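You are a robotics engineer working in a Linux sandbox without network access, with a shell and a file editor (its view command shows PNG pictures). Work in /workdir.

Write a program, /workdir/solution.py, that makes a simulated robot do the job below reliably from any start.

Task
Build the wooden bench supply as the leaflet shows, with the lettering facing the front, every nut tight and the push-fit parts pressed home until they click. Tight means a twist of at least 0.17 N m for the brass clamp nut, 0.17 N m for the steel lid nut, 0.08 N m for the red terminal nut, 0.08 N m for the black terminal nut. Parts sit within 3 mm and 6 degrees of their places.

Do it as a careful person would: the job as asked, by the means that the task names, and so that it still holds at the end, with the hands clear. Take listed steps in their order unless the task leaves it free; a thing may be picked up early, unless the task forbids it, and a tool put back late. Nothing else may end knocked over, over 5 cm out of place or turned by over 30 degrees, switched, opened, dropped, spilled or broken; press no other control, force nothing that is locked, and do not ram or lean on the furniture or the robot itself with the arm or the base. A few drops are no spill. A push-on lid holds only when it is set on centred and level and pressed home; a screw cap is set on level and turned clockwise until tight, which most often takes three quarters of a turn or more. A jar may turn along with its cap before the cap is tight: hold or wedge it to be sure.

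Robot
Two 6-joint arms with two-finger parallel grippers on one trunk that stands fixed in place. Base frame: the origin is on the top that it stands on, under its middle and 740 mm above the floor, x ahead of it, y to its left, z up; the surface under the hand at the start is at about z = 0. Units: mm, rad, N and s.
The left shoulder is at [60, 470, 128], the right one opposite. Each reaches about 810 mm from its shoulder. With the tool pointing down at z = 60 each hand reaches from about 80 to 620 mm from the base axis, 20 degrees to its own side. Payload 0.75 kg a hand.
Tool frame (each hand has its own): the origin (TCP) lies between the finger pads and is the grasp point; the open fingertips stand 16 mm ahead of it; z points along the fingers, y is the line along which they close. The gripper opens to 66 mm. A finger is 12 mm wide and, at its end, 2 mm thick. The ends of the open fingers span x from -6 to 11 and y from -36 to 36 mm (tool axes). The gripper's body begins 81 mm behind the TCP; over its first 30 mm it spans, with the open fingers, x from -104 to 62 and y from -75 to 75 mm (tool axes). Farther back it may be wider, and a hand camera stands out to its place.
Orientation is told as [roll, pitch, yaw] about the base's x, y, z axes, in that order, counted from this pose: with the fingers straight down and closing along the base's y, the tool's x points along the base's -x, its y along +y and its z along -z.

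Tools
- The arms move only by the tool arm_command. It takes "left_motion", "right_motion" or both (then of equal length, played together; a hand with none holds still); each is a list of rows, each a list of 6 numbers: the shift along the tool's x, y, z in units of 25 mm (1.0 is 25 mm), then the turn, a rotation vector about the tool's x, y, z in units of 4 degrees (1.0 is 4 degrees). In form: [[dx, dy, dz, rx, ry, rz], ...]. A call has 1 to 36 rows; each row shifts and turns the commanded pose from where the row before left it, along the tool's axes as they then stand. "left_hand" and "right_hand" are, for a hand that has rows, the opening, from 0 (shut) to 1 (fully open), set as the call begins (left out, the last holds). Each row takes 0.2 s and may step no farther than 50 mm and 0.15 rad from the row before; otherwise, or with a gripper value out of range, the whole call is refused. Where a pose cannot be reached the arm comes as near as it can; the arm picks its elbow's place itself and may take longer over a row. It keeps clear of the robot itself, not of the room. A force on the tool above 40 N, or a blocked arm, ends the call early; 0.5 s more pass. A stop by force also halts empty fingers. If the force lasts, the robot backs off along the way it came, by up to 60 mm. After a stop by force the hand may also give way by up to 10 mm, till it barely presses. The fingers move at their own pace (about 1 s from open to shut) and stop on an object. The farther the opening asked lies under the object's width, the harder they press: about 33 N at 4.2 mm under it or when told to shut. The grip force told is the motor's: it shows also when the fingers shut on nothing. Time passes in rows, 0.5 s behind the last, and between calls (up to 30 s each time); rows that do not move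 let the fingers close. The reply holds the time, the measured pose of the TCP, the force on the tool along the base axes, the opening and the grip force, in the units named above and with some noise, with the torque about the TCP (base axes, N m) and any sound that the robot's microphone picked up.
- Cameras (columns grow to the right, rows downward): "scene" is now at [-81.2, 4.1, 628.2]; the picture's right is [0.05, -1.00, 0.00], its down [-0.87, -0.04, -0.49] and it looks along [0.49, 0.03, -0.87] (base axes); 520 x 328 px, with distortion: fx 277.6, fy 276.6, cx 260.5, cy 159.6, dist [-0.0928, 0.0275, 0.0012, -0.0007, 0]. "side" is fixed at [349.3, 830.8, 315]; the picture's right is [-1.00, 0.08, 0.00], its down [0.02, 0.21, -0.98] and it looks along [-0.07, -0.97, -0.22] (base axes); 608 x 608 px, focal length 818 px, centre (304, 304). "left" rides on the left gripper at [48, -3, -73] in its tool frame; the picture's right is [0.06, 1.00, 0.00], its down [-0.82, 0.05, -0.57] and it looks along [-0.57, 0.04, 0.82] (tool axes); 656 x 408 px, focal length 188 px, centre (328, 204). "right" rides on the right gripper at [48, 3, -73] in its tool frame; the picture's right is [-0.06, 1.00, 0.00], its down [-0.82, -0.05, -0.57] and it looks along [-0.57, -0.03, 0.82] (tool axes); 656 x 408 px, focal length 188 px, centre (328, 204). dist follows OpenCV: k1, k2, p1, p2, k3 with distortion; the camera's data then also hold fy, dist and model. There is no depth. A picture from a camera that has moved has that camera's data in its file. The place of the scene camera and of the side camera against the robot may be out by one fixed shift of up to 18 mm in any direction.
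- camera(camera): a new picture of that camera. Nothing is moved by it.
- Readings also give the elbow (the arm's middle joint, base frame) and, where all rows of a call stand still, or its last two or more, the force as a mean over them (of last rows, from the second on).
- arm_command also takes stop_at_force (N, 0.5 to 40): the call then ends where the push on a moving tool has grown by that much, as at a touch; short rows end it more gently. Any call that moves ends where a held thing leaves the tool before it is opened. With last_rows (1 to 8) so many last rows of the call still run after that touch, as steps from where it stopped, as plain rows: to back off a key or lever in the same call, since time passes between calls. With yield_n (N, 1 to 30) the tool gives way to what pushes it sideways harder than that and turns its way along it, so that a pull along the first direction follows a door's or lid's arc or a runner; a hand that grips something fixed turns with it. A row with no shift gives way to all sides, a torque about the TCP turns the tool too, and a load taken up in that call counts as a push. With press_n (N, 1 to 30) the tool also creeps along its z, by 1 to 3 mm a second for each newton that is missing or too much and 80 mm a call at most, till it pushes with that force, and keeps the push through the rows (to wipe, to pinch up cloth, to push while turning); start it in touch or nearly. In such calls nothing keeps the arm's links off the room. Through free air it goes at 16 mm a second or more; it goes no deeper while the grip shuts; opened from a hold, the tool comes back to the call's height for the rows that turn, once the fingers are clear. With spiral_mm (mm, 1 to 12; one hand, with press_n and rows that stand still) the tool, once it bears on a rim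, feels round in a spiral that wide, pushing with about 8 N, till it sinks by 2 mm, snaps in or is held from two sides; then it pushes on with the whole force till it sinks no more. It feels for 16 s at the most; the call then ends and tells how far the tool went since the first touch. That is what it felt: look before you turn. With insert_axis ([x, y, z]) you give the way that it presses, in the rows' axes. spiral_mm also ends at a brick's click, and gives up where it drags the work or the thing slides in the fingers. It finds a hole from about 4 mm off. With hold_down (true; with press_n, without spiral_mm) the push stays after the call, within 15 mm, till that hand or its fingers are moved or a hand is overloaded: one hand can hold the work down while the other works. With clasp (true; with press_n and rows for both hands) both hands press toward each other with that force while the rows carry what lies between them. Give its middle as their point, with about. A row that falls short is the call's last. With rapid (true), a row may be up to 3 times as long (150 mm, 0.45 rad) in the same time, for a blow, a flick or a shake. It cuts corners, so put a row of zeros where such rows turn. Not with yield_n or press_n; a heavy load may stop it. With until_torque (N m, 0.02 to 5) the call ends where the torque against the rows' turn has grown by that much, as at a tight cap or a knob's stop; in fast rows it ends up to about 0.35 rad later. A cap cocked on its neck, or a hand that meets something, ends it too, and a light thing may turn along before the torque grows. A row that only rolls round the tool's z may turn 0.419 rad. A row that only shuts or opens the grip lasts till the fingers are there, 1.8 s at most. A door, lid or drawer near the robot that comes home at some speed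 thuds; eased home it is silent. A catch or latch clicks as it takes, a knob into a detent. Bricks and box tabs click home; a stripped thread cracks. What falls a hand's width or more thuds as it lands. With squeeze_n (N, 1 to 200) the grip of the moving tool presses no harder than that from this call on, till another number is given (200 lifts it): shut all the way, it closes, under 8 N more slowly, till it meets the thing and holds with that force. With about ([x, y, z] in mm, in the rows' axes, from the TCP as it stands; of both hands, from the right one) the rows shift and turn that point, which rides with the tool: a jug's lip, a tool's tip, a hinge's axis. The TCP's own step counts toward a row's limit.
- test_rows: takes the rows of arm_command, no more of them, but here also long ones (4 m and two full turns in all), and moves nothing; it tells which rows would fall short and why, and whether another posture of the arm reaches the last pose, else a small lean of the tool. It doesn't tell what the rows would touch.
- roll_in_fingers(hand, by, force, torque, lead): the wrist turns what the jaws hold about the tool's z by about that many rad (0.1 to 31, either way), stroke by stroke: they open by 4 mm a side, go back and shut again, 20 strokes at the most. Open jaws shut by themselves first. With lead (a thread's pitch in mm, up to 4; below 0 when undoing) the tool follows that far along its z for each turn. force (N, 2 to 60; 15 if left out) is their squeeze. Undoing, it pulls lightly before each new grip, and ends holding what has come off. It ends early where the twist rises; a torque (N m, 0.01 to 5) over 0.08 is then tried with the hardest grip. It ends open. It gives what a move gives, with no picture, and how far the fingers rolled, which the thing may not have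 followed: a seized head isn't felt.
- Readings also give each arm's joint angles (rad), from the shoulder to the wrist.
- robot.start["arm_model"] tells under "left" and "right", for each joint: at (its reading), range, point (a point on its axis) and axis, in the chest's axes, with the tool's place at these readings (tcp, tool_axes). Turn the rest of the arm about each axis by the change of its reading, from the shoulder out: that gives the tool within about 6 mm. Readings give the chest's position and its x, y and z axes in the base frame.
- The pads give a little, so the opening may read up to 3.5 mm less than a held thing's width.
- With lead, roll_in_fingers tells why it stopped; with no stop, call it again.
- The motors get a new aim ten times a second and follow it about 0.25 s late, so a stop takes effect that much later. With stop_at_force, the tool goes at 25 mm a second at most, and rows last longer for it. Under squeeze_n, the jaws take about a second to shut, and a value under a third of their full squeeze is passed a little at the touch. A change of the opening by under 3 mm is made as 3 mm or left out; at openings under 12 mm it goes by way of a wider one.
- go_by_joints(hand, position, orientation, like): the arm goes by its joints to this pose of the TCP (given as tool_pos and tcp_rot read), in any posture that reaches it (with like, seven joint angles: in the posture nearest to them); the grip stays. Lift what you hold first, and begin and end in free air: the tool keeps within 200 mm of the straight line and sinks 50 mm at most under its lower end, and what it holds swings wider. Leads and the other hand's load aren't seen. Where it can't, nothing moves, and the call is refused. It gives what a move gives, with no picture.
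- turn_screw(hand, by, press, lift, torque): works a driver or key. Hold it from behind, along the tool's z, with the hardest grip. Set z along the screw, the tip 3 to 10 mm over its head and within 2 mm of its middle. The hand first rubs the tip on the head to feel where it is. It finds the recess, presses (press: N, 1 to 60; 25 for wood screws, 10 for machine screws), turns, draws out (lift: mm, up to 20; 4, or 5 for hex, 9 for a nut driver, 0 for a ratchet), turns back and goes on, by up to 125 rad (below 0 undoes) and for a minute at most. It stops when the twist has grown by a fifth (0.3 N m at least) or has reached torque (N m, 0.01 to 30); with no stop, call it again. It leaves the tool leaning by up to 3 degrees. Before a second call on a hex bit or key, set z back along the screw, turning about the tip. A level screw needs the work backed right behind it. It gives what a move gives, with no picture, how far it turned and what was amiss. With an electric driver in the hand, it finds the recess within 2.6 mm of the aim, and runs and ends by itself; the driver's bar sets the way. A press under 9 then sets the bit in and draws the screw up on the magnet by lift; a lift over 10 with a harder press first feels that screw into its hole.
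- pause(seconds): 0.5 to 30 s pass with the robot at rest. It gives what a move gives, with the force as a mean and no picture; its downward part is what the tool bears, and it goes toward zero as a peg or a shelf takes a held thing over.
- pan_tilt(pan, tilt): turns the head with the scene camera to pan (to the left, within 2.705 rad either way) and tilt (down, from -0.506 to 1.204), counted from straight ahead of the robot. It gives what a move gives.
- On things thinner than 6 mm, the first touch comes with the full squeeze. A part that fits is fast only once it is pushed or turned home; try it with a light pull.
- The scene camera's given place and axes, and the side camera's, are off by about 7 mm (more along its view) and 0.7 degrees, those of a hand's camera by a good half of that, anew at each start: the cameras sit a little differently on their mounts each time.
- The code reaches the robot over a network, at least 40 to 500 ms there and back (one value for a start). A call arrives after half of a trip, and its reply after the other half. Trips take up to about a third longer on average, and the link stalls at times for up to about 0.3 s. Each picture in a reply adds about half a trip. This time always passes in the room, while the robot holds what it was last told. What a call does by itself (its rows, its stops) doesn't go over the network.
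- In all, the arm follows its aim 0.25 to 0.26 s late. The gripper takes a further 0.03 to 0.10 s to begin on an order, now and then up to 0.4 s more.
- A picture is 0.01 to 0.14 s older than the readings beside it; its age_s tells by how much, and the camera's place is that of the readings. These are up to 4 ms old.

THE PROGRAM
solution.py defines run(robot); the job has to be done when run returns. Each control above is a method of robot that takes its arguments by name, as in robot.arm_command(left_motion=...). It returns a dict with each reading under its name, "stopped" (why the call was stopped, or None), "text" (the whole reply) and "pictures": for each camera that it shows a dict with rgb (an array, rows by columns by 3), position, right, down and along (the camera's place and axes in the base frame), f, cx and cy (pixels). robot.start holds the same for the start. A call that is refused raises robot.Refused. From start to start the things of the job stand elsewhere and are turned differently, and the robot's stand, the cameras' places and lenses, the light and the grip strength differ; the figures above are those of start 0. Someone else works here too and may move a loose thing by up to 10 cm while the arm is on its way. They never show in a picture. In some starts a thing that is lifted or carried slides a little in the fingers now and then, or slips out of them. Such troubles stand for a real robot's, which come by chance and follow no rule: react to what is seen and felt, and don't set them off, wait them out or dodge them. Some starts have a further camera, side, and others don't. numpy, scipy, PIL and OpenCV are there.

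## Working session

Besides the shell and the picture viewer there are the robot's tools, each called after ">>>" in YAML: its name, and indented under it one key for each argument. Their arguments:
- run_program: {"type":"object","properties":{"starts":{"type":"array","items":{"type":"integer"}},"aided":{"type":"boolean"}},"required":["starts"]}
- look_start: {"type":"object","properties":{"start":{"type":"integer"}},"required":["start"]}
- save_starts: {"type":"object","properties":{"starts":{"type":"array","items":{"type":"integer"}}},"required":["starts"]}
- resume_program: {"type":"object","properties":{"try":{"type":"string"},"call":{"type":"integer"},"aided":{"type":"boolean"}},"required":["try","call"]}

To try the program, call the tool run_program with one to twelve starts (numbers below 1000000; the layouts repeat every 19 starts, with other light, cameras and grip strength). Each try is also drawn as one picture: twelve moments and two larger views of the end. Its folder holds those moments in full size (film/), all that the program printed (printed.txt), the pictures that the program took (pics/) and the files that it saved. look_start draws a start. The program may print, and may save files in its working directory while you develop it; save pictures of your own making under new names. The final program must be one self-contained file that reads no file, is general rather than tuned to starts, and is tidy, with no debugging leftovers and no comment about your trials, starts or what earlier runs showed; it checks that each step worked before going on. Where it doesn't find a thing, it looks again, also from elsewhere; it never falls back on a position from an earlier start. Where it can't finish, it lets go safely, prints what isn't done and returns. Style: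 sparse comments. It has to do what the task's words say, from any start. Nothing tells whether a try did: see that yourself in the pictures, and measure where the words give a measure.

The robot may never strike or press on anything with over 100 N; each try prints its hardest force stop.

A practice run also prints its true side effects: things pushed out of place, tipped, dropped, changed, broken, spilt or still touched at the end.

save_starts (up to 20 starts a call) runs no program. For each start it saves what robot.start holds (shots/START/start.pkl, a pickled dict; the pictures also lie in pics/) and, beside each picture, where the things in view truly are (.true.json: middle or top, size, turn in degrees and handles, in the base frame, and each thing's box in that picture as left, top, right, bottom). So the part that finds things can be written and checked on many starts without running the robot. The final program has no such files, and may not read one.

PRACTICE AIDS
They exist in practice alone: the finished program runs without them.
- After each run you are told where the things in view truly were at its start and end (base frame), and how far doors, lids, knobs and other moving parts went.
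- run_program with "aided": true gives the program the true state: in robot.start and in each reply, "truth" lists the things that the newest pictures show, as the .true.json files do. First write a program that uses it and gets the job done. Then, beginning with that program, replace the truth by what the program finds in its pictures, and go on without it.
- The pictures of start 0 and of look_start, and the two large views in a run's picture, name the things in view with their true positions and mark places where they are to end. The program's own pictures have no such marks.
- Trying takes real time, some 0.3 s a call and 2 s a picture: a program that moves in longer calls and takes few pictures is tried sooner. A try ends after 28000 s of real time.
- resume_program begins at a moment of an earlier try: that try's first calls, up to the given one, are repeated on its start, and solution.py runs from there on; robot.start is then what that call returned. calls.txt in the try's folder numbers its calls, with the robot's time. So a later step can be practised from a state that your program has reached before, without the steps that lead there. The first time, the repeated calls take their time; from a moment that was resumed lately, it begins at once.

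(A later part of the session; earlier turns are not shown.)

```bash
cd /workdir; cat src/a_base.py src/b_kin.py src/g_arm.py
```

```text
"""Builds the wooden bench supply with two arms, guided by the hand cameras."""
import contextlib
import copy
import functools
import itertools

import cv2
import numpy as np
from scipy.optimize import least_squares
from scipy.spatial.transform import Rotation

DEG = np.pi / 180
X, Y, Z = np.eye(3)
DOWN = np.diag([-1.0, 1.0, -1.0])
norm = np.linalg.norm


def unit(v):
    return np.asarray(v, float) / max(norm(v), 1e-9)


def rot(v):
    return cv2.Rodrigues(np.asarray(v, float))[0]


def rotvec(R):
    return Rotation.from_matrix(R[:3, :3]).as_rotvec()


def frame(p=(0, 0, 0), R=None):
    T = np.eye(4)
    T[:3, 3] = p
    if R is not None:
        T[:3, :3] = R[:3, :3]
    return T


def spin(axis, degrees):
    return frame(R=rot(np.asarray(axis, float) * degrees * DEG))


def shift(x=0.0, y=0.0, z=0.0):
    return frame((x, y, z))


def inv(T):
    return frame(-T[:3, :3].T @ T[:3, 3], T[:3, :3].T)


def apply(T, points):
    return np.asarray(points, float) @ T[:3, :3].T + T[:3, 3]


def nudge(T, d):
    """Shifts and turns a pose about its own origin, in the outer frame's axes."""
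    return frame(T[:3, 3] + d[:3], rot(d[3:]) @ T[:3, :3])


def gap6(A, B):
    """The nudge that takes pose A to pose B."""
    return np.r_[B[:3, 3] - A[:3, 3], rotvec(B[:3, :3] @ A[:3, :3].T)]


def raised(T, mm):
    return shift(z=mm) @ T


def wrap(a, period=360.0):
    return (a + period / 2) % period - period / 2


def heading(v):
    return np.arctan2(v[1], v[0]) / DEG


def tilt_of(v, axis=Z):
    return np.arccos(np.clip(unit(v) @ unit(axis), -1, 1)) / DEG


def lean(a, b):
    """The least rotation that takes direction a to direction b."""
    return rot(unit(np.cross(a, b)) * tilt_of(a, b) * DEG)
# ---------------------------------------------------------------- arm geometry

SIDE = {'left': -1, 'right': 1}
UPPER, CRANK, FORE, HAND = 305.94, 0.1974, 300.0, 199.8
JOINT_LOW = np.array([-3.05, -1.81, 0.035, -3.05, -1.83, -3.05])
JOINT_HIGH = np.array([3.05, 1.22, 3.10, 3.05, 2.199, 3.05])
OVERSTRETCHED, STRETCHED, FOLDED = 0.43, 0.6, 2.7
ELBOW_OUT = {'left': 150.0, 'right': 25.0}


def shoulder(hand):
    return np.array([60.0, -470.0 * SIDE[hand], 128.0])


def links(hand, q):
    """The frames behind each of the six joints; the last one is the tool's."""
    s = SIDE[hand]
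    waist = frame(shoulder(hand), rot(Z * s * q[0]))
    upper = waist @ frame(R=rot(Y * q[1]))
    elbow = upper @ frame(UPPER * np.array([np.sin(CRANK), 0, np.cos(CRANK)]), rot(Y * q[2]))
    fore = elbow @ frame(Z * FORE, rot(Z * s * q[3]))
    wrist = fore @ frame(R=rot(Y * q[4]))
    return waist, upper, elbow, fore, wrist, wrist @ frame(Z * HAND, rot(Z * s * q[5]))


def forward(hand, q):
    return links(hand, q)[-1]


def joints(hand, T):
    """Joint angles of the elbow-up posture for a tool pose, or None beyond the arm's length."""
    s = SIDE[hand]
    w = T[:3, 3] - HAND * T[:3, 2] - shoulder(hand)
    d = norm(w)
    if not 60 < d < UPPER + FORE - 0.5:
        return None
    turn = np.arctan2(w[1], w[0])
    upper = np.arctan2(np.hypot(w[0], w[1]), w[2]) - np.arccos((UPPER ** 2 + d ** 2 - FORE ** 2) / (2 * UPPER * d))
    fore = upper + np.arccos((d ** 2 - UPPER ** 2 - FORE ** 2) / (2 * UPPER * FORE))
    W = (rot(Z * turn) @ rot(Y * fore)).T @ T[:3, :3]
    return np.array([s * turn, upper - CRANK, fore - upper + CRANK, s * np.arctan2(W[1, 2], W[0, 2]),
                     np.arccos(np.clip(W[2, 2], -1, 1)), s * np.arctan2(W[2, 1], -W[2, 0])])


def elbow_room(hand, q):
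    """How much farther the elbow may swing out, toward a wall beside the table."""
    return ELBOW_OUT[hand] + UPPER * np.sin(q[1] + CRANK) * np.sin(q[0])


def post_room(hand, T):
    """How much closer the forearm may come to the camera post."""
    start = shoulder(hand)[:2]
    span = T[:2, 3] - HAND * T[:2, 2] - start
    return norm(start + span * np.clip(-(start @ span) / (span @ span), 0, 1)) - 55


def slack(hand, T, stretched=STRETCHED):
    """How far a tool pose is from the arm's limits, in rad; below 0 it is out of reach."""
    q = joints(hand, T)
    if q is None:
        return -1.0
    return min((q - JOINT_LOW).min(), (JOINT_HIGH - q).min(), q[2] - stretched, FOLDED - q[2], q[4] - 0.25, 1.7 - abs(q[3]),
               elbow_room(hand, q) / 100, post_room(hand, T) / 300)


def jacobian(hand, q):
    """How each joint shifts and turns the tool."""
    frames = links(hand, q)
    axes = np.array([T[:3, k] for T, k in zip(frames, (2, 1, 1, 2, 1, 2))])
    axes[[0, 3, 5]] *= SIDE[hand]
    return np.c_[np.cross(axes, frames[-1][:3, 3] - np.array([T[:3, 3] for T in frames])), axes].T


def tool(p, yaw=0.0, pitch=0.0, roll=0.0):
    """A tool pose counted from fingers down, with the camera on the side away from the yaw."""
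    return frame(p, rot(Z * yaw * DEG) @ rot(Y * pitch * DEG) @ rot(X * roll * DEG) @ DOWN)


def within_reach(hand, T, stretched=STRETCHED):
    """Leans the tool outward or inward about its point until the arm can hold it there."""
    out = unit(np.cross(T[:3, 3] - shoulder(hand), Z))
    for degrees in sorted(range(-58, 60, 2), key=abs):
        leaned = frame(T[:3, 3], rot(out * degrees * DEG) @ T[:3, :3])
        q = joints(hand, leaned)
        if q is not None and q[2] > stretched and q[4] < JOINT_HIGH[4] - 0.03 and elbow_room(hand, q) > 0:
            return leaned
    return T
# ---------------------------------------------------------------- driving an arm

STIFFNESS = 200000.0


class Trouble(Exception):
    """A step did not work out."""


class Link:
    """The robot and its newest readings."""

    def __init__(self, robot):
        self.robot, self.reply, self.awaited = robot, robot.start, None

    def ask(self, control, **arguments):
        """Calls a control, and marks the awaited part as fast if it is heard to click."""
        try:
            reply = getattr(self.robot, control)(**arguments)
        except self.robot.Refused as error:
            raise Trouble(f'{control} was refused: {error}')
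        if self.awaited and any(sound in reply['text'] for sound in ('click', 'snap')):
            self.awaited.fast = True
        return reply

    def call(self, control, **arguments):
        self.reply = self.ask(control, **arguments)
        return self.reply

    def picture(self, camera):
        return self.ask('camera', camera=camera)['pictures'][camera]


class Arm:
    """One arm. Its poses are true ones: the readings plus the calibrated joint offsets."""

    def __init__(self, link, hand):
        self.link, self.hand = link, hand
        self.offsets, self.mount, self.gains = np.zeros(6), np.eye(4), np.ones(3)
        self.camera = inv(self.read_pose()) @ View(link.reply['pictures'][hand]).pose
        self.aim, self.held, self.hold, self.width = self.reading(), None, None, 0.0
        self.drags = []

    def get(self, name):
        return np.array(self.link.reply[f'{self.hand}_{name}'])

    def read_pose(self):
        return frame(self.get('tool_pos'), Rotation.from_euler('xyz', self.get('tcp_rot')).as_matrix() @ DOWN)

    def reading(self):
        q = joints(self.hand, self.read_pose())
        return np.delete(self.get('joint angles'), 2) if q is None else q

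    @property
    def q(self):
        return self.reading() + self.offsets

    @property
    def pose(self):
        return forward(self.hand, self.q)

    @property
    def gap(self):
        return self.width if self.held else float(self.get('finger_gap'))

    @property
    def parked(self):
        return norm(gap6(self.pose, home(self.hand))[:3]) < 30

    @property
    def bulk(self):
        return [(fingers(round(self.gap)), self.pose), (gripper_body(), self.pose)]

    def friction(self, q):
        """How far each motor's aim must lead before the joint follows; at the shoulder it grows with the load."""
        reach = UPPER * np.sin(q[1] + CRANK) + FORE / 2 * np.sin(q[1] + q[2])
        return np.array([4.0, 2.8 + 0.024 * abs(reach), 4.0, 2.0, 1.5, 4.0]) / 1000

    def solve(self, T):
        if slack(self.hand, T) < -0.2:
            raise Trouble(f'the {self.hand} arm cannot reach {T[:3, 3].round()}')
        return joints(self.hand, T)

    def send(self, rows, aim, **options):
        """One call of the arm; tells whether nothing stopped it, and raises Trouble if the held part is gone."""
        reply = self.link.call('arm_command', **{f'{self.hand}_motion': np.array(rows).tolist()}, **options)
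        stopped = reply['stopped'] or 'out of reach' in reply['text']
        self.aim = self.reading() if stopped else aim
        if self.held and self.get('finger_gap') < max(0.8 * self.width - 3, 0.5):
            part, self.held = self.held, None
            part.lose()
            raise Trouble(f'the {part.name} slipped out of the fingers')
        return not stopped

    def play(self, aims, **options):
        """Sends the motors through some joint aims, one row each; tells whether nothing stopped them."""
        aims = np.clip(aims, JOINT_LOW + 0.01, JOINT_HIGH - 0.01)
        aims = [q for a, b in zip([self.aim, *aims], aims) for q in self.leg(a, b, 48.0, 0.145)]
        for k in range(0, len(aims), 36):
            chain = [self.aim, *aims[k:k + 36]]
            poses = [forward(self.hand, q) for q in chain]
            steps = [inv(A) @ B for A, B in zip(poses, poses[1:])]
            if not self.send([[*(D[:3, 3] / 25), *(rotvec(D) / (4 * DEG))] for D in steps], chain[-1], **options):
                return False
        return True

    def follow(self, path, free=True, **options):
        """Takes the joints along a path, with each aim ahead by the joint's friction."""
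        last, lead, aims = self.q, self.aim - self.reading(), []
        way, friction = np.zeros(6), self.friction(path[-1])
        for q in path:
            moves = np.abs(q - last) > 0.0005 + 0.1 * friction
            way, last = np.where(moves, np.sign(q - last), way), np.where(moves, q, last)
            aims.append(last - self.offsets + np.where(way == 0, lead, way * friction))
        done = self.play(aims + aims[-1:], **options)
        if done and free:
            lead = self.aim - self.reading()
            self.aim -= np.where(way == 0, lead - np.clip(lead, -friction, friction), 0.8 * (lead - way * friction))
        return done

    def leg(self, start, goal, mm, rad):
        """Joint angles from start to goal, in steps that shift and turn the tool by no more than this."""
        count, excess = 1, 1.0
        while excess >= 1:
            count = int(np.ceil(count * excess))
            path = np.linspace(start, goal, count + 1)
            frames = [forward(self.hand, q) for q in path]
            steps = np.array([gap6(A, B) for A, B in zip(frames, frames[1:])])
            excess = max(norm(steps[:, :3], axis=1).max() / mm, norm(steps[:, 3:], axis=1).max() / rad,
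                         np.abs(path[1] - path[0]).max() / (1.2 * rad)) + 1e-6
        return list(path[1:])

    def joint_path(self, poses, pace):
        goals = [self.solve(T) for T in poses]
        return [q for a, b in zip([self.q, *goals], goals) for q in self.leg(a, b, pace, 0.12)]

    def move(self, *poses, pace=36.0, **options):
        """Goes through some poses, resting at each so that no corner is cut."""
        goals, path = [self.solve(T) for T in poses], []
        for a, b in zip([self.q, *goals], goals):
            path += [a, a][:len(path)] + self.leg(a, b, pace, 0.12)
        return self.follow(path, **options)

    def line(self, T, pace=8.0, **options):
        start = self.pose
        way = gap6(start, T)
        count = int(max(norm(way[:3]) / pace, norm(way[3:]) / 0.1)) + 1
        return self.follow([self.solve(nudge(start, way * (k + 1) / count)) for k in range(count)], **options)

    def lift(self, mm, pace=6.0):
        self.line(within_reach(self.hand, raised(self.pose, mm), OVERSTRETCHED), pace)

    def settle(self, T, within=0.9):
        for _ in range(4):
            if norm(gap6(self.pose @ shift(z=12), T @ shift(z=12))[:3]) > within:
                self.follow([self.solve(T)])

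    def fine_step(self, T, point):
        """The step of the shoulder and the wrist that brings a point of the tool and its heading to pose T."""
        spot, q, which = shift(*point), self.q, [1, 3, 4, 5]
        for _ in range(2):
            here, J = forward(self.hand, q), jacobian(self.hand, q)[:, which]
            J = np.r_[J[:3] + np.cross(J[3:].T, here[:3, :3] @ point).T, J[5:]]
            q[which] += np.linalg.solve(J, gap6(here @ spot, T @ spot)[[0, 1, 2, 5]])
        return q - self.q, -1 / J[2, 0]

    def close_in(self, T, point=(0, 0, 12), above=0.0, within=0.4, tries=6):
        """Comes down to some height over a pose, on the arc along which the shoulder alone reaches it."""
        q = self.solve(T)
        per_mm = self.fine_step(T, point)[1] * np.eye(6)[1]
        for _ in range(3):
            self.follow(self.leg(self.q, q - per_mm * (above + 5), 4.0, 0.1))
            if np.abs(self.fine_step(T, point)[0][3:5]).max() < 0.015:
                break
        for k in range(tries):
            step = self.fine_step(T, point)[0] - per_mm * above
            aside, high = 215 * norm(step[3:5]), step[1] / per_mm[1]
            if aside < within * (1 + 0.1 * k) and -1.2 < high < 0.8:
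                break
            step[1] *= not -1.2 < high < 0.8
            self.follow([self.q + step])
        return 215 * norm(self.fine_step(T, point)[0][3:5])

    def dip(self, mm, newtons=0.0, wiggle=0.0, gap=None):
        """Lowers the tool by the shoulder alone, and on by what makes it push, while the wrist circles and twists by some mm."""
        J = jacobian(self.hand, self.q)
        lever = -J[2, 1]
        step = np.eye(6)[1] * (mm / lever + newtons * lever / STIFFNESS)
        path = [self.q + step * k for k in np.linspace(0, 1, min(int(abs(step[1] * lever) / 2), 6) + 2)[1:]]
        for k in range(1, 22 * (wiggle > 0)):
            size = wiggle * min(k / 11, 1, (21 - k) / 3)
            aside = np.linalg.solve(J[:2, 3:5], size * np.array([np.cos(k * 0.9), np.sin(k * 0.9)]))
            path.append(self.q + step + np.r_[0, 0, 0, aside, 0.02 * size * np.sin(k * 1.3)])
        if gap is None:
            return self.follow(path, free=False)
        return self.follow([self.q] + path, free=False, **{f'{self.hand}_hand': gap / 66})

    def relax(self):
        """Takes back whatever the motors push with."""
        rest = 0.3 * self.friction(self.q)
        self.play([self.reading() + np.clip(self.aim - self.reading(), -rest, rest)] * 2)

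    def roll(self, to, pace=0.4, gap=None, still=0, **options):
        """Sets the grip, then turns the last joint alone to a clockwise angle; tells whether nothing stopped it."""
        way = to - SIDE[self.hand] * self.aim[5]
        count = min(int(abs(way) / pace) + 1, 32)
        rows = [[0, 0, 0, 0, 0, way / count / (4 * DEG)]] * count
        rows += [[0] * 6] * still
        if gap is not None:
            rows, options[f'{self.hand}_hand'] = [[0] * 6] * 2 + rows, gap / 66
        return self.send(rows, np.r_[self.aim[:5], SIDE[self.hand] * to], **options)

    @property
    def rolled(self):
        return SIDE[self.hand] * self.reading()[5]

    @property
    def twist(self):
        """The clockwise torque that the last joint gives."""
        return -self.get('wrist_torque') @ self.read_pose()[:3, 2]

    def grip(self, gap, **options):
        self.play([self.aim], **{f'{self.hand}_hand': float(np.clip(gap / 66, 0, 1))}, **options)
        return float(self.get('finger_gap'))

    def look(self):
        view = View(self.link.picture(self.hand), self.gains)
        view.arm, view.gap = self, round(self.gap * 2) / 2
        view.reading = joints(self.hand, view.pose @ inv(self.camera))
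        return self.locate(view)

    def locate(self, view):
        """Places a view by the present calibration and marks the fingers in it."""
        view.tool = forward(self.hand, view.reading + self.offsets)
        view.pose = view.tool @ self.mount @ self.camera
        view.hide([(fingers(view.gap), view.tool)])
        return view
```

```bash
cd /workdir; cat src/l_hands.py src/n_job.py
```

```text
# ---------------------------------------------------------------- handling parts

SURVEY = [(150, 60, 0), (300, 60, 0), (430, 60, 0), (430, 220, 0), (430, 380, 0), (290, 380, 0), (290, 220, 0),
          (150, 220, 0), (200, 330, 90), (160, 160, 150)]
BESIDE = [(-40, 45), (-40, -45), (-55, 0), (-25, 70), (-25, -70), (55, 0)]
WIDE = [(0, 105), (0, -105), (40, 90), (40, -90)]
SLIDES = [(0, 3, 0), (0, 7, 0), (0, -4, 0), (4, 0, 0), (-4, 0, 0), (0, 1, 10), (0, 1, -10), (0, 2, 22), (0, 2, -22)]


class Hands:
    """Looking at parts, taking them and letting them go."""

    def __init__(self, robot):
        self.link, self.world = Link(robot), World()
        self.arms = [Arm(self.link, hand) for hand in SIDE]
        self.planner = Planner(self.world, self.arms)

    def other(self, arm):
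        return self.arms[1 - self.arms.index(arm)]

    def go(self, arm, goal):
        if not arm.move(*self.world.route(arm, goal, self.other(arm).bulk)):
            raise Trouble(f'the {arm.hand} arm was stopped on its way')

    def park(self, arm):
        if not arm.parked:
            self.go(arm, home(arm.hand))

    def views_from(self, arm, places):
        """Views from high over some (x, y, yaw)."""
        views = []
        self.park(self.other(arm))
        arm.grip(66)
        for x, y, yaw in places:
            T = within_reach(arm.hand, tool((x, y, 165), yaw, -10))
            if slack(arm.hand, T) > 0 and self.world.room(arm, T, self.world.placed()) > MARGIN:
                self.go(arm, T)
                views.append(arm.look())
        return views

    def survey(self):
        return [view for arm in self.arms for s in [SIDE[arm.hand]]
                for view in self.views_from(arm, [(x, -s * y, s * yaw) for x, y, yaw in SURVEY])]

    def views_around(self, point):
        """Views by the nearer free hand of the surroundings of a point."""
        arm = min((arm for arm in self.arms if not arm.held), key=lambda arm: norm(point - shoulder(arm.hand)))
        places = np.array([(-60, 70), (-60, -70), (50, -70), (50, 70), (0, 0)]) + point[:2]
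        return self.views_from(arm, [(x, y, 0) for x, y in np.clip(places, (130, -400), (440, 400))])

    def find(self, part):
        """Looks for a part near where it was last, then all over the table."""
        if part.last_seen is not None:
            point = apply(part.last_seen, part.shape.middle)
            Finder(self.world, self.views_around(point), square(point, 190)).find(part)
        if part.local is None:
            finder = Finder(self.world, self.survey())
            finder.find(part)
            if part.local is None:
                for other in self.world.alike(part):
                    if other.parent is None:
                        other.lose()
                finder.find_all()
        if part.local is None:
            raise Trouble(f'the {part.name} was not found')

    def find_case(self):
        case, work = self.world.case, self.world.work()
        views = self.views_around(case.middle)
        yaws = heading(case.pose[:3, 0]) + np.arange(-48, 49, 6)
        guesses = [T for _, T in Mosaic(views, 40, square(case.middle, 240), 3.0).search(work, np.eye(4), yaws, 4)]
        prior = belief((20, 20, 1.5), (0.5, 0.5, 15))
        fit = max((Fit(work, views, T, prior, (), (16, 10, 6, 3, 2), spacing=4) for T in [case.pose, *guesses]), key=lambda f: f.score)
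        if fit.score > 0.22:
            case.pose = fit.pose

    def look_beside(self, arm, T, rise):
        """Views from beside a working pose; from farther out if the hand holds something large."""
        views, obstacles = [], self.world.placed()
        places, count = (WIDE, 2) if arm.held and arm.held.shape.radius > 100 else (BESIDE, 1)
        flat = lean(T[:3, 2], -Z) @ T[:3, :3]
        for more, aside in itertools.product((15, 45, 80), places):
            eye = frame(T[:3, 3] + flat[:, :2] @ aside + Z * (rise + more), T)
            if len(views) < count and slack(arm.hand, eye) > 0 and self.world.room(arm, eye, obstacles) > MARGIN:
                self.go(arm, eye)
                views.append(arm.look())
        return views

    def look_down(self, arm, T, rise):
        self.go(arm, within_reach(arm.hand, raised(T, rise)))
        return arm.look()

    def fit(self, thing, views, prior, anchor, guess=None, spans=(8, 4, 2)):
        others = self.world.near(apply(anchor, thing.shape.middle), thing.shape.radius + 80, thing)
        return Fit(thing.shape, views, anchor if guess is None else guess, prior, others, spans, anchor)

    def measure(self, part, views):
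        """Refines the poses of a loose part and its neighbours; tells whether it is still there."""
        finder = Finder(self.world, views)
        for neighbour in self.world.loose(part, 35.0):
            score, T = finder.judge(neighbour, neighbour.pose)
            if score > FOUND:
                neighbour.pose = T
        score, T = finder.polish(part, *finder.judge(part, part.pose))
        if score > 0.8 * FOUND:
            part.pose = T
        return score > 0.8 * FOUND

    def track(self, host, views, mm=3.0, search=True):
        """Moves the case, with all that is on it, to where the views show it, and above all one of its members."""
        case, work = self.world.case, self.world.work()
        others = self.world.near(case.middle, 200, case, *self.world.members[0])
        level = shift(*case.pose[:2, 3]) @ spin(Z, heading(case.pose[:3, 0]))
        fit = Fit(work, views, case.pose, belief((mm, mm, 1.5), (0.5, 0.5, mm / 1.5)), others, (6, 3, 2), level, 3.5)
        pivot = shift(*views[-1].tool[:3, 3])
        for reach, turn in ((7, 7), (16, 14), (28, 22)):
            if fit.score > 0.3 or not search:
                break
            guesses = [shift(*rot(Z * k * np.pi / 3) @ X * reach) @ level for k in range(6)]
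            guesses += [pivot @ spin(Z, turn * k) @ inv(pivot) @ level for k in SIDES]
            prior = belief((20, 20, 1.5), (0.5, 0.5, 15))
            fit = max(fit, *(Fit(work, views, g, prior, others, (16, 10, 6, 3, 2), spacing=4) for g in guesses), key=lambda f: f.score)
        if fit.score > 0.2 and fit.count > 60:
            case.pose = fit.pose
        elif search:
            self.find_case()
            raise Trouble('the case was not seen where it had been')
        if host is not case:
            case.pose = self.fit(host, views, belief(0.8, 0.4), host.pose, spans=(3, 2)).pose @ inv(host.local)
        return fit

    def clear_height(self, arm, part, T):
        """How far above a working pose the open hand is clear of everything."""
        top, obstacles = part.top - apply(T, (0, 0, 16.5))[2], self.world.placed()
        return next((h for h in top + np.arange(20, 80, 10) if self.world.room(arm, raised(T, h), obstacles) > 7), top + 80)

    def approach(self, arm, part, grip):
        """Brings the open hand over a grip and returns the views on the way."""
        self.park(self.other(arm))
        arm.grip(66)
        T = part.pose @ grip.pose
        rise = self.clear_height(arm, part, T)
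        return self.look_beside(arm, T, rise) + [self.look_down(arm, T, rise)]

    def fetch(self, part, arm, grip, leeway):
        """Lifts a loose part; tells whether it lay as it should for this grip, within some leeway in the grip's cost."""
        cost = self.planner.pick_cost(part, grip)
        if not self.measure(part, self.approach(arm, part, grip)):
            part.lose()
            return False
        if self.planner.pick_cost(part, grip) > cost + leeway or reach_cost(arm.hand, part.pose @ grip.pose) == np.inf:
            return False
        self.pick(arm, part, grip)
        arm.lift(25 + part.engaged * (part.entry - part.height), 5.0)
        self.check_hold(arm, arm.look())
        return True

    def pick(self, arm, part, grip):
        part.last_seen, T = part.pose, part.pose @ grip.pose
        arm.grip(grip.opening)
        arm.line(raised(T, max(part.top - apply(T, (0, 0, 16.5))[2] + 5, 9)), 6.0)
        arm.line(raised(T, 8), 4.0)
        arm.close_in(T, within=0.6, tries=7)
        if apply(T, (0, 0, 16.5))[2] < 1.2:
            arm.dip(1.5, 1.5)
        self.clasp(arm, part, grip)

    def clasp(self, arm, part, grip):
        """Shuts the fingers, which centre the part between them."""
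        gap = arm.grip(0)
        if not max(grip.width - 4.5, 0.5) < gap < grip.width + 2.5:
            arm.grip(grip.opening)
            raise Trouble(f'the {part.name} did not come between the fingers')
        arm.held, arm.width, arm.hold = part, grip.width, grip
        part.attach(arm)
        point = apply(part.local, grip.point)
        squared = frame(point * (1, 0, 1), lean(part.local[:3, :3] @ grip.pose[:3, 1], Y))
        part.local = squared @ shift(*-point) @ part.local

    def check_hold(self, arm, view, pushed=False):
        """Refines how a part lies in the fingers, where it may have slid; a panel seen edge on does not show that."""
        part, T, edge_on = arm.held, view.tool @ arm.held.local, arm.held.thin and view.arm is arm
        tilt = 1.0 if part.way == 'screw' else 2.5
        spreads = ((0.05, 0.25, 0.05), (0.6, 0.05, 0.6)) if edge_on else ((1.5, 0.25, 1.0 + pushed), (0.6, tilt, 0.6))
        prior = belief(*spreads, view.tool, apply(view.tool, (0, 0, 12)) - T[:3, 3])
        others = self.world.near(T[:3, 3], part.shape.radius + 80)
        fit, still = (Fit(part.shape, [view], T, prior * k, others) for k in (1, 400))
        slides = [view.tool @ shift(x, 0, 12 + z) @ spin(Y, turn) @ shift(z=-12) @ part.local for x, z, turn in SLIDES if not edge_on]

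        def merit(f):
            return f.score * min(f.count / max(still.count, 1), 1) - 0.003 * norm(gap6(T, f.pose)[3:]) / DEG

        slid = max([fit, *(Fit(part.shape, [view], guess, prior, others) for guess in slides)], key=merit)
        trust = 1 if merit(fit) > 1.15 * still.score + 0.03 else min(fit.score / 0.45, 1) ** 2
        if merit(slid) > 1.15 * max(merit(fit), still.score) + 0.03:
            fit, trust = slid, 1
        part.local = nudge(part.local, trust * gap6(part.local, inv(view.tool) @ fit.pose))
        if part.name == 'capacitor':
            part.local = part.local @ spin(Z, stripe_turn(view, view.tool @ part.local))
        view.hide([(fingers(view.gap), view.tool), (part.shape, view.tool @ part.local)])
        return fit

    def release(self, arm, parent=None, spare=9):
        part = arm.held
        arm.relax()
        part.attach(parent)
        arm.held = None
        arm.grip(arm.width + spare)

    def put_down(self, arm, Q):
        part = arm.held
        self.check_hold(arm, self.look_down(arm, Q @ inv(part.local), 30))
        T = Q @ inv(part.local)
        arm.line(raised(T, 10), 4.0)
        arm.close_in(T, apply(part.local, part.shape.middle), 2.0, 1.5, 3)
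        arm.dip(5, 2)
        if arm.pose[2, 3] > T[2, 3] + 12:
            raise Trouble(f'the {part.name} did not get down to the table')
        self.release(arm)
        part.pose = part.nearest_rest(part.pose) if part.rests else Q
        arm.lift(30)

    def stow(self, arm):
        plan = self.planner.resting(arm)
        if not plan:
            raise Trouble(f'no place was found for the {arm.held.name}')
        self.park(self.other(arm))
        self.put_down(arm, *plan)

    def meet(self, giver, part, taken, H):
        """Brings a carried part to pose H and grips it there with the other hand too."""
        taker = self.other(giver)
        self.go(giver, H @ inv(part.local))
        self.check_hold(giver, giver.look())
        taker.grip(taken.opening)
        self.go(taker, backed(part.pose @ taken.pose, 50))
        P, held = part.pose, part.local
        others = [(fingers(round(giver.gap)), giver.pose)] + [(giver.held.shape, giver.held.pose)] * (giver.held is not part)
        for back in (20, 0):
            view = taker.look()
            fit = max((Fit(part.shape, [view], shift(*d) @ P, belief(3, 1.5), others, anchor=P)
                       for d in 4 * np.array([0 * X, X, -X, Y, -Y, Z, -Z])), key=lambda f: f.score)
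            P = fit.pose
            taker.line(backed(P @ taken.pose, back), 4.0)
        taker.settle(P @ taken.pose)
        part.pose = P
        try:
            self.clasp(taker, part, taken)
        except Trouble:
            part.local = held
            taker.line(backed(taker.pose, 50), 6.0)
            raise
        return taker

    def hand_over(self, giver, given, taken, H):
        taker = self.meet(giver, giver.held, taken, H)
        giver.held = None
        giver.relax()
        giver.grip(given.opening)
        giver.line(backed(giver.pose, 50), 6.0)
        self.park(giver)
        self.check_hold(taker, taker.look())

    def unwedge(self, disc, board, leeway):
        """Pulls the disc out of the board's edge, with one hand on each."""
        plan = self.planner.parting(disc, board)
        if not plan:
            raise Trouble('the disc is wedged in the board')
        giver, grip, taken, H = plan
        if self.fetch(board, giver, grip, leeway):
            disc.attach(giver, board.local @ inv(board.last_seen) @ disc.pose)
            self.rock_out(self.meet(giver, disc, taken, H))

    def rock_out(self, arm):
        start = arm.pose
        for k in range(1, 9):
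            arm.line(backed(start, 5 * k - 12) @ spin(X, 8 * (-1) ** k) @ shift(z=-12), 3.0, free=False)

    def take(self, part):
        """Gets a part into a hand with a grip that can seat it, by way of the other hand or the table if need be."""
        planner = self.planner
        if not planner.finals(part, 1):
            raise Trouble(f'the seat of the {part.name} is out of reach')
        for leeway in range(2, 32, 3):
            for arm in sorted(self.arms, key=lambda arm: arm.held is part):
                if arm.held is part and arm.hold in seat_grips(part):
                    return arm
                passing = arm.held is part and planner.handover(part, [(0, arm, arm.hold)])[1]
                if passing:
                    self.hand_over(*passing)
                    return self.other(arm)
                if arm.held:
                    self.stow(arm)
            if part.local is None:
                self.find(part)
            blockers = self.world.covers(part)
            direct = not blockers and planner.direct(part)[1]
            passing = not blockers and not direct and part.low and planner.handover(part)[1]
            if direct or passing:
                self.fetch(part, *(direct or passing[:2]), leeway)
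            elif self.world.wedged(part):
                self.unwedge(part, self.world.part('board'), leeway)
            else:
                self.rearrange(part, blockers, leeway)
        raise Trouble(f'the {part.name} could not be taken')

    def rearrange(self, part, blockers, leeway):
        """Lays a part down anew, or else what is in its way."""
        moved, plan = part, not blockers and part.rests and self.planner.closer(part)[1]
        for blocker in blockers or self.world.loose(part, 40.0):
            if not plan and blocker.rests:
                moved, plan = blocker, self.planner.aside(blocker)[1]
        if not plan:
            part.lose()
            raise Trouble(f'no grip was found for the {part.name}')
        if self.fetch(moved, *plan[:2], leeway):
            self.put_down(plan[0], plan[2])

    def slide_case(self):
        """Draws the case closer if its nuts would be out of easy reach."""
        case, plan = self.world.case, self.planner.case_move()
        if plan:
            arm, grip, goal = plan
            self.track(case, self.approach(arm, case, grip))
            self.pick(arm, case, grip)
            arm.line(goal @ inv(case.local), 3.0, free=False)
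            self.release(arm)
            arm.lift(50)
            arm.grip(66)
            self.track(case, [arm.look()], 5.0)
# ---------------------------------------------------------------- the job

ATTEMPTS = 7


class Job(Assembly):
    def prepare(self):
        world = self.world
        world.case.pose, views = calibrate(self.link, self.arms, world.case.shape)
        world.case_start = world.case.pose
        views += self.survey()
        for arm in self.arms:
            own = [view for view in views if view.arm is arm]
            gains = white_balance(own)
            arm.gains = arm.gains * gains
            for view in own:
                view.balance(gains)
        ELBOW_OUT['right'] = max(ELBOW_OUT['right'], wall_distance(views) - 560)
        world.add_fixture('leaflet', leaflet_solids(Mosaic(views, 0)))
        Finder(world, views).find_all()

    def fit_part(self, part, afresh):
        """Takes a part from wherever it is to its seat and fixes it there; afresh, it is first drawn out of that seat."""
        if part.local is None:
            self.find(part)
        resumed = part.engaged and not isinstance(part.parent, Arm) and (part.way == 'screw' or not afresh)
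        if resumed:
            part.turn = min(part.turns, key=lambda turn: abs(wrap(heading((inv(part.host.pose) @ part.pose)[:3, 0]) - turn)))
            if part.way == 'push':
                return self.secure(part)
        plan = resumed and self.planner.direct(part)[1]
        if plan:
            arm, grip = plan
            self.inspect(part, self.approach(arm, part, grip))
            self.pick(arm, part, grip)
        else:
            if not any(arm.held for arm in self.arms):
                self.slide_case()
            arm = self.take(part)
            self.present(arm)
            self.engage(arm)
        if part.way == 'push':
            self.push(arm, part, lambda: part.height, 24)
            if not part.fast:
                self.observe(arm)
            if not part.entered:
                raise Trouble(f'the {part.name} stood beside its place')
        else:
            self.lower(arm)
        if part.way == 'screw':
            return self.screw(arm, part)
        self.park(self.other(arm))
        self.let_go(arm)
        if not (part.fast or part.way == 'set' and not part.thin and self.seen_home(arm, part, 1.8, 2.4)):
            self.secure(part)

    def back_off(self):
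        """Leaves in its seat whatever has got there, and lifts the hands clear."""
        for arm in self.arms:
            with contextlib.suppress(Trouble):
                if arm.held is self.world.case:
                    self.release(arm)
                elif arm.held and (arm.held.entered or arm.held.engaged and arm.held.way == 'screw'):
                    self.let_go(arm)
                elif not arm.parked:
                    arm.relax()
                    if not arm.held:
                        arm.grip(arm.gap + 8)
                    arm.lift(np.clip(200 - arm.pose[2, 3], 0, 45))

    def install(self, part):
        """Fits a part, and tries again from whatever state a mishap leaves."""
        for attempt in range(ATTEMPTS):
            try:
                if attempt % 3 == 2 and isinstance(part.parent, Arm):
                    self.stow(part.parent)
                self.fit_part(part, attempt % 3 == 0)
                break
            except Trouble as trouble:
                print(f'While fitting the {part.name}: {trouble}.')
                self.back_off()
            if part.fast:
                break
        else:
            raise Trouble(f'the {part.name} could not be fitted')
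        part.attach(part.host, part.seat @ spin(Z, part.turn))
        part.done, self.link.awaited = True, None

    def finish(self):
        """Lays down what the hands still hold and takes them clear."""
        self.back_off()
        for arm in self.arms:
            with contextlib.suppress(Trouble):
                if arm.held:
                    self.stow(arm)
                self.park(arm)
        left = [part.name for part in self.world.parts if not part.done]
        print('Not done: ' + ', '.join(left) + '.' if left else 'The bench supply is built.')


def run(robot):
    job = Job(robot)
    try:
        job.prepare()
        for part in job.world.parts:
            job.install(part)
    except Trouble as trouble:
        print(f'Stopped: {trouble}.')
    finally:
        job.finish()
```

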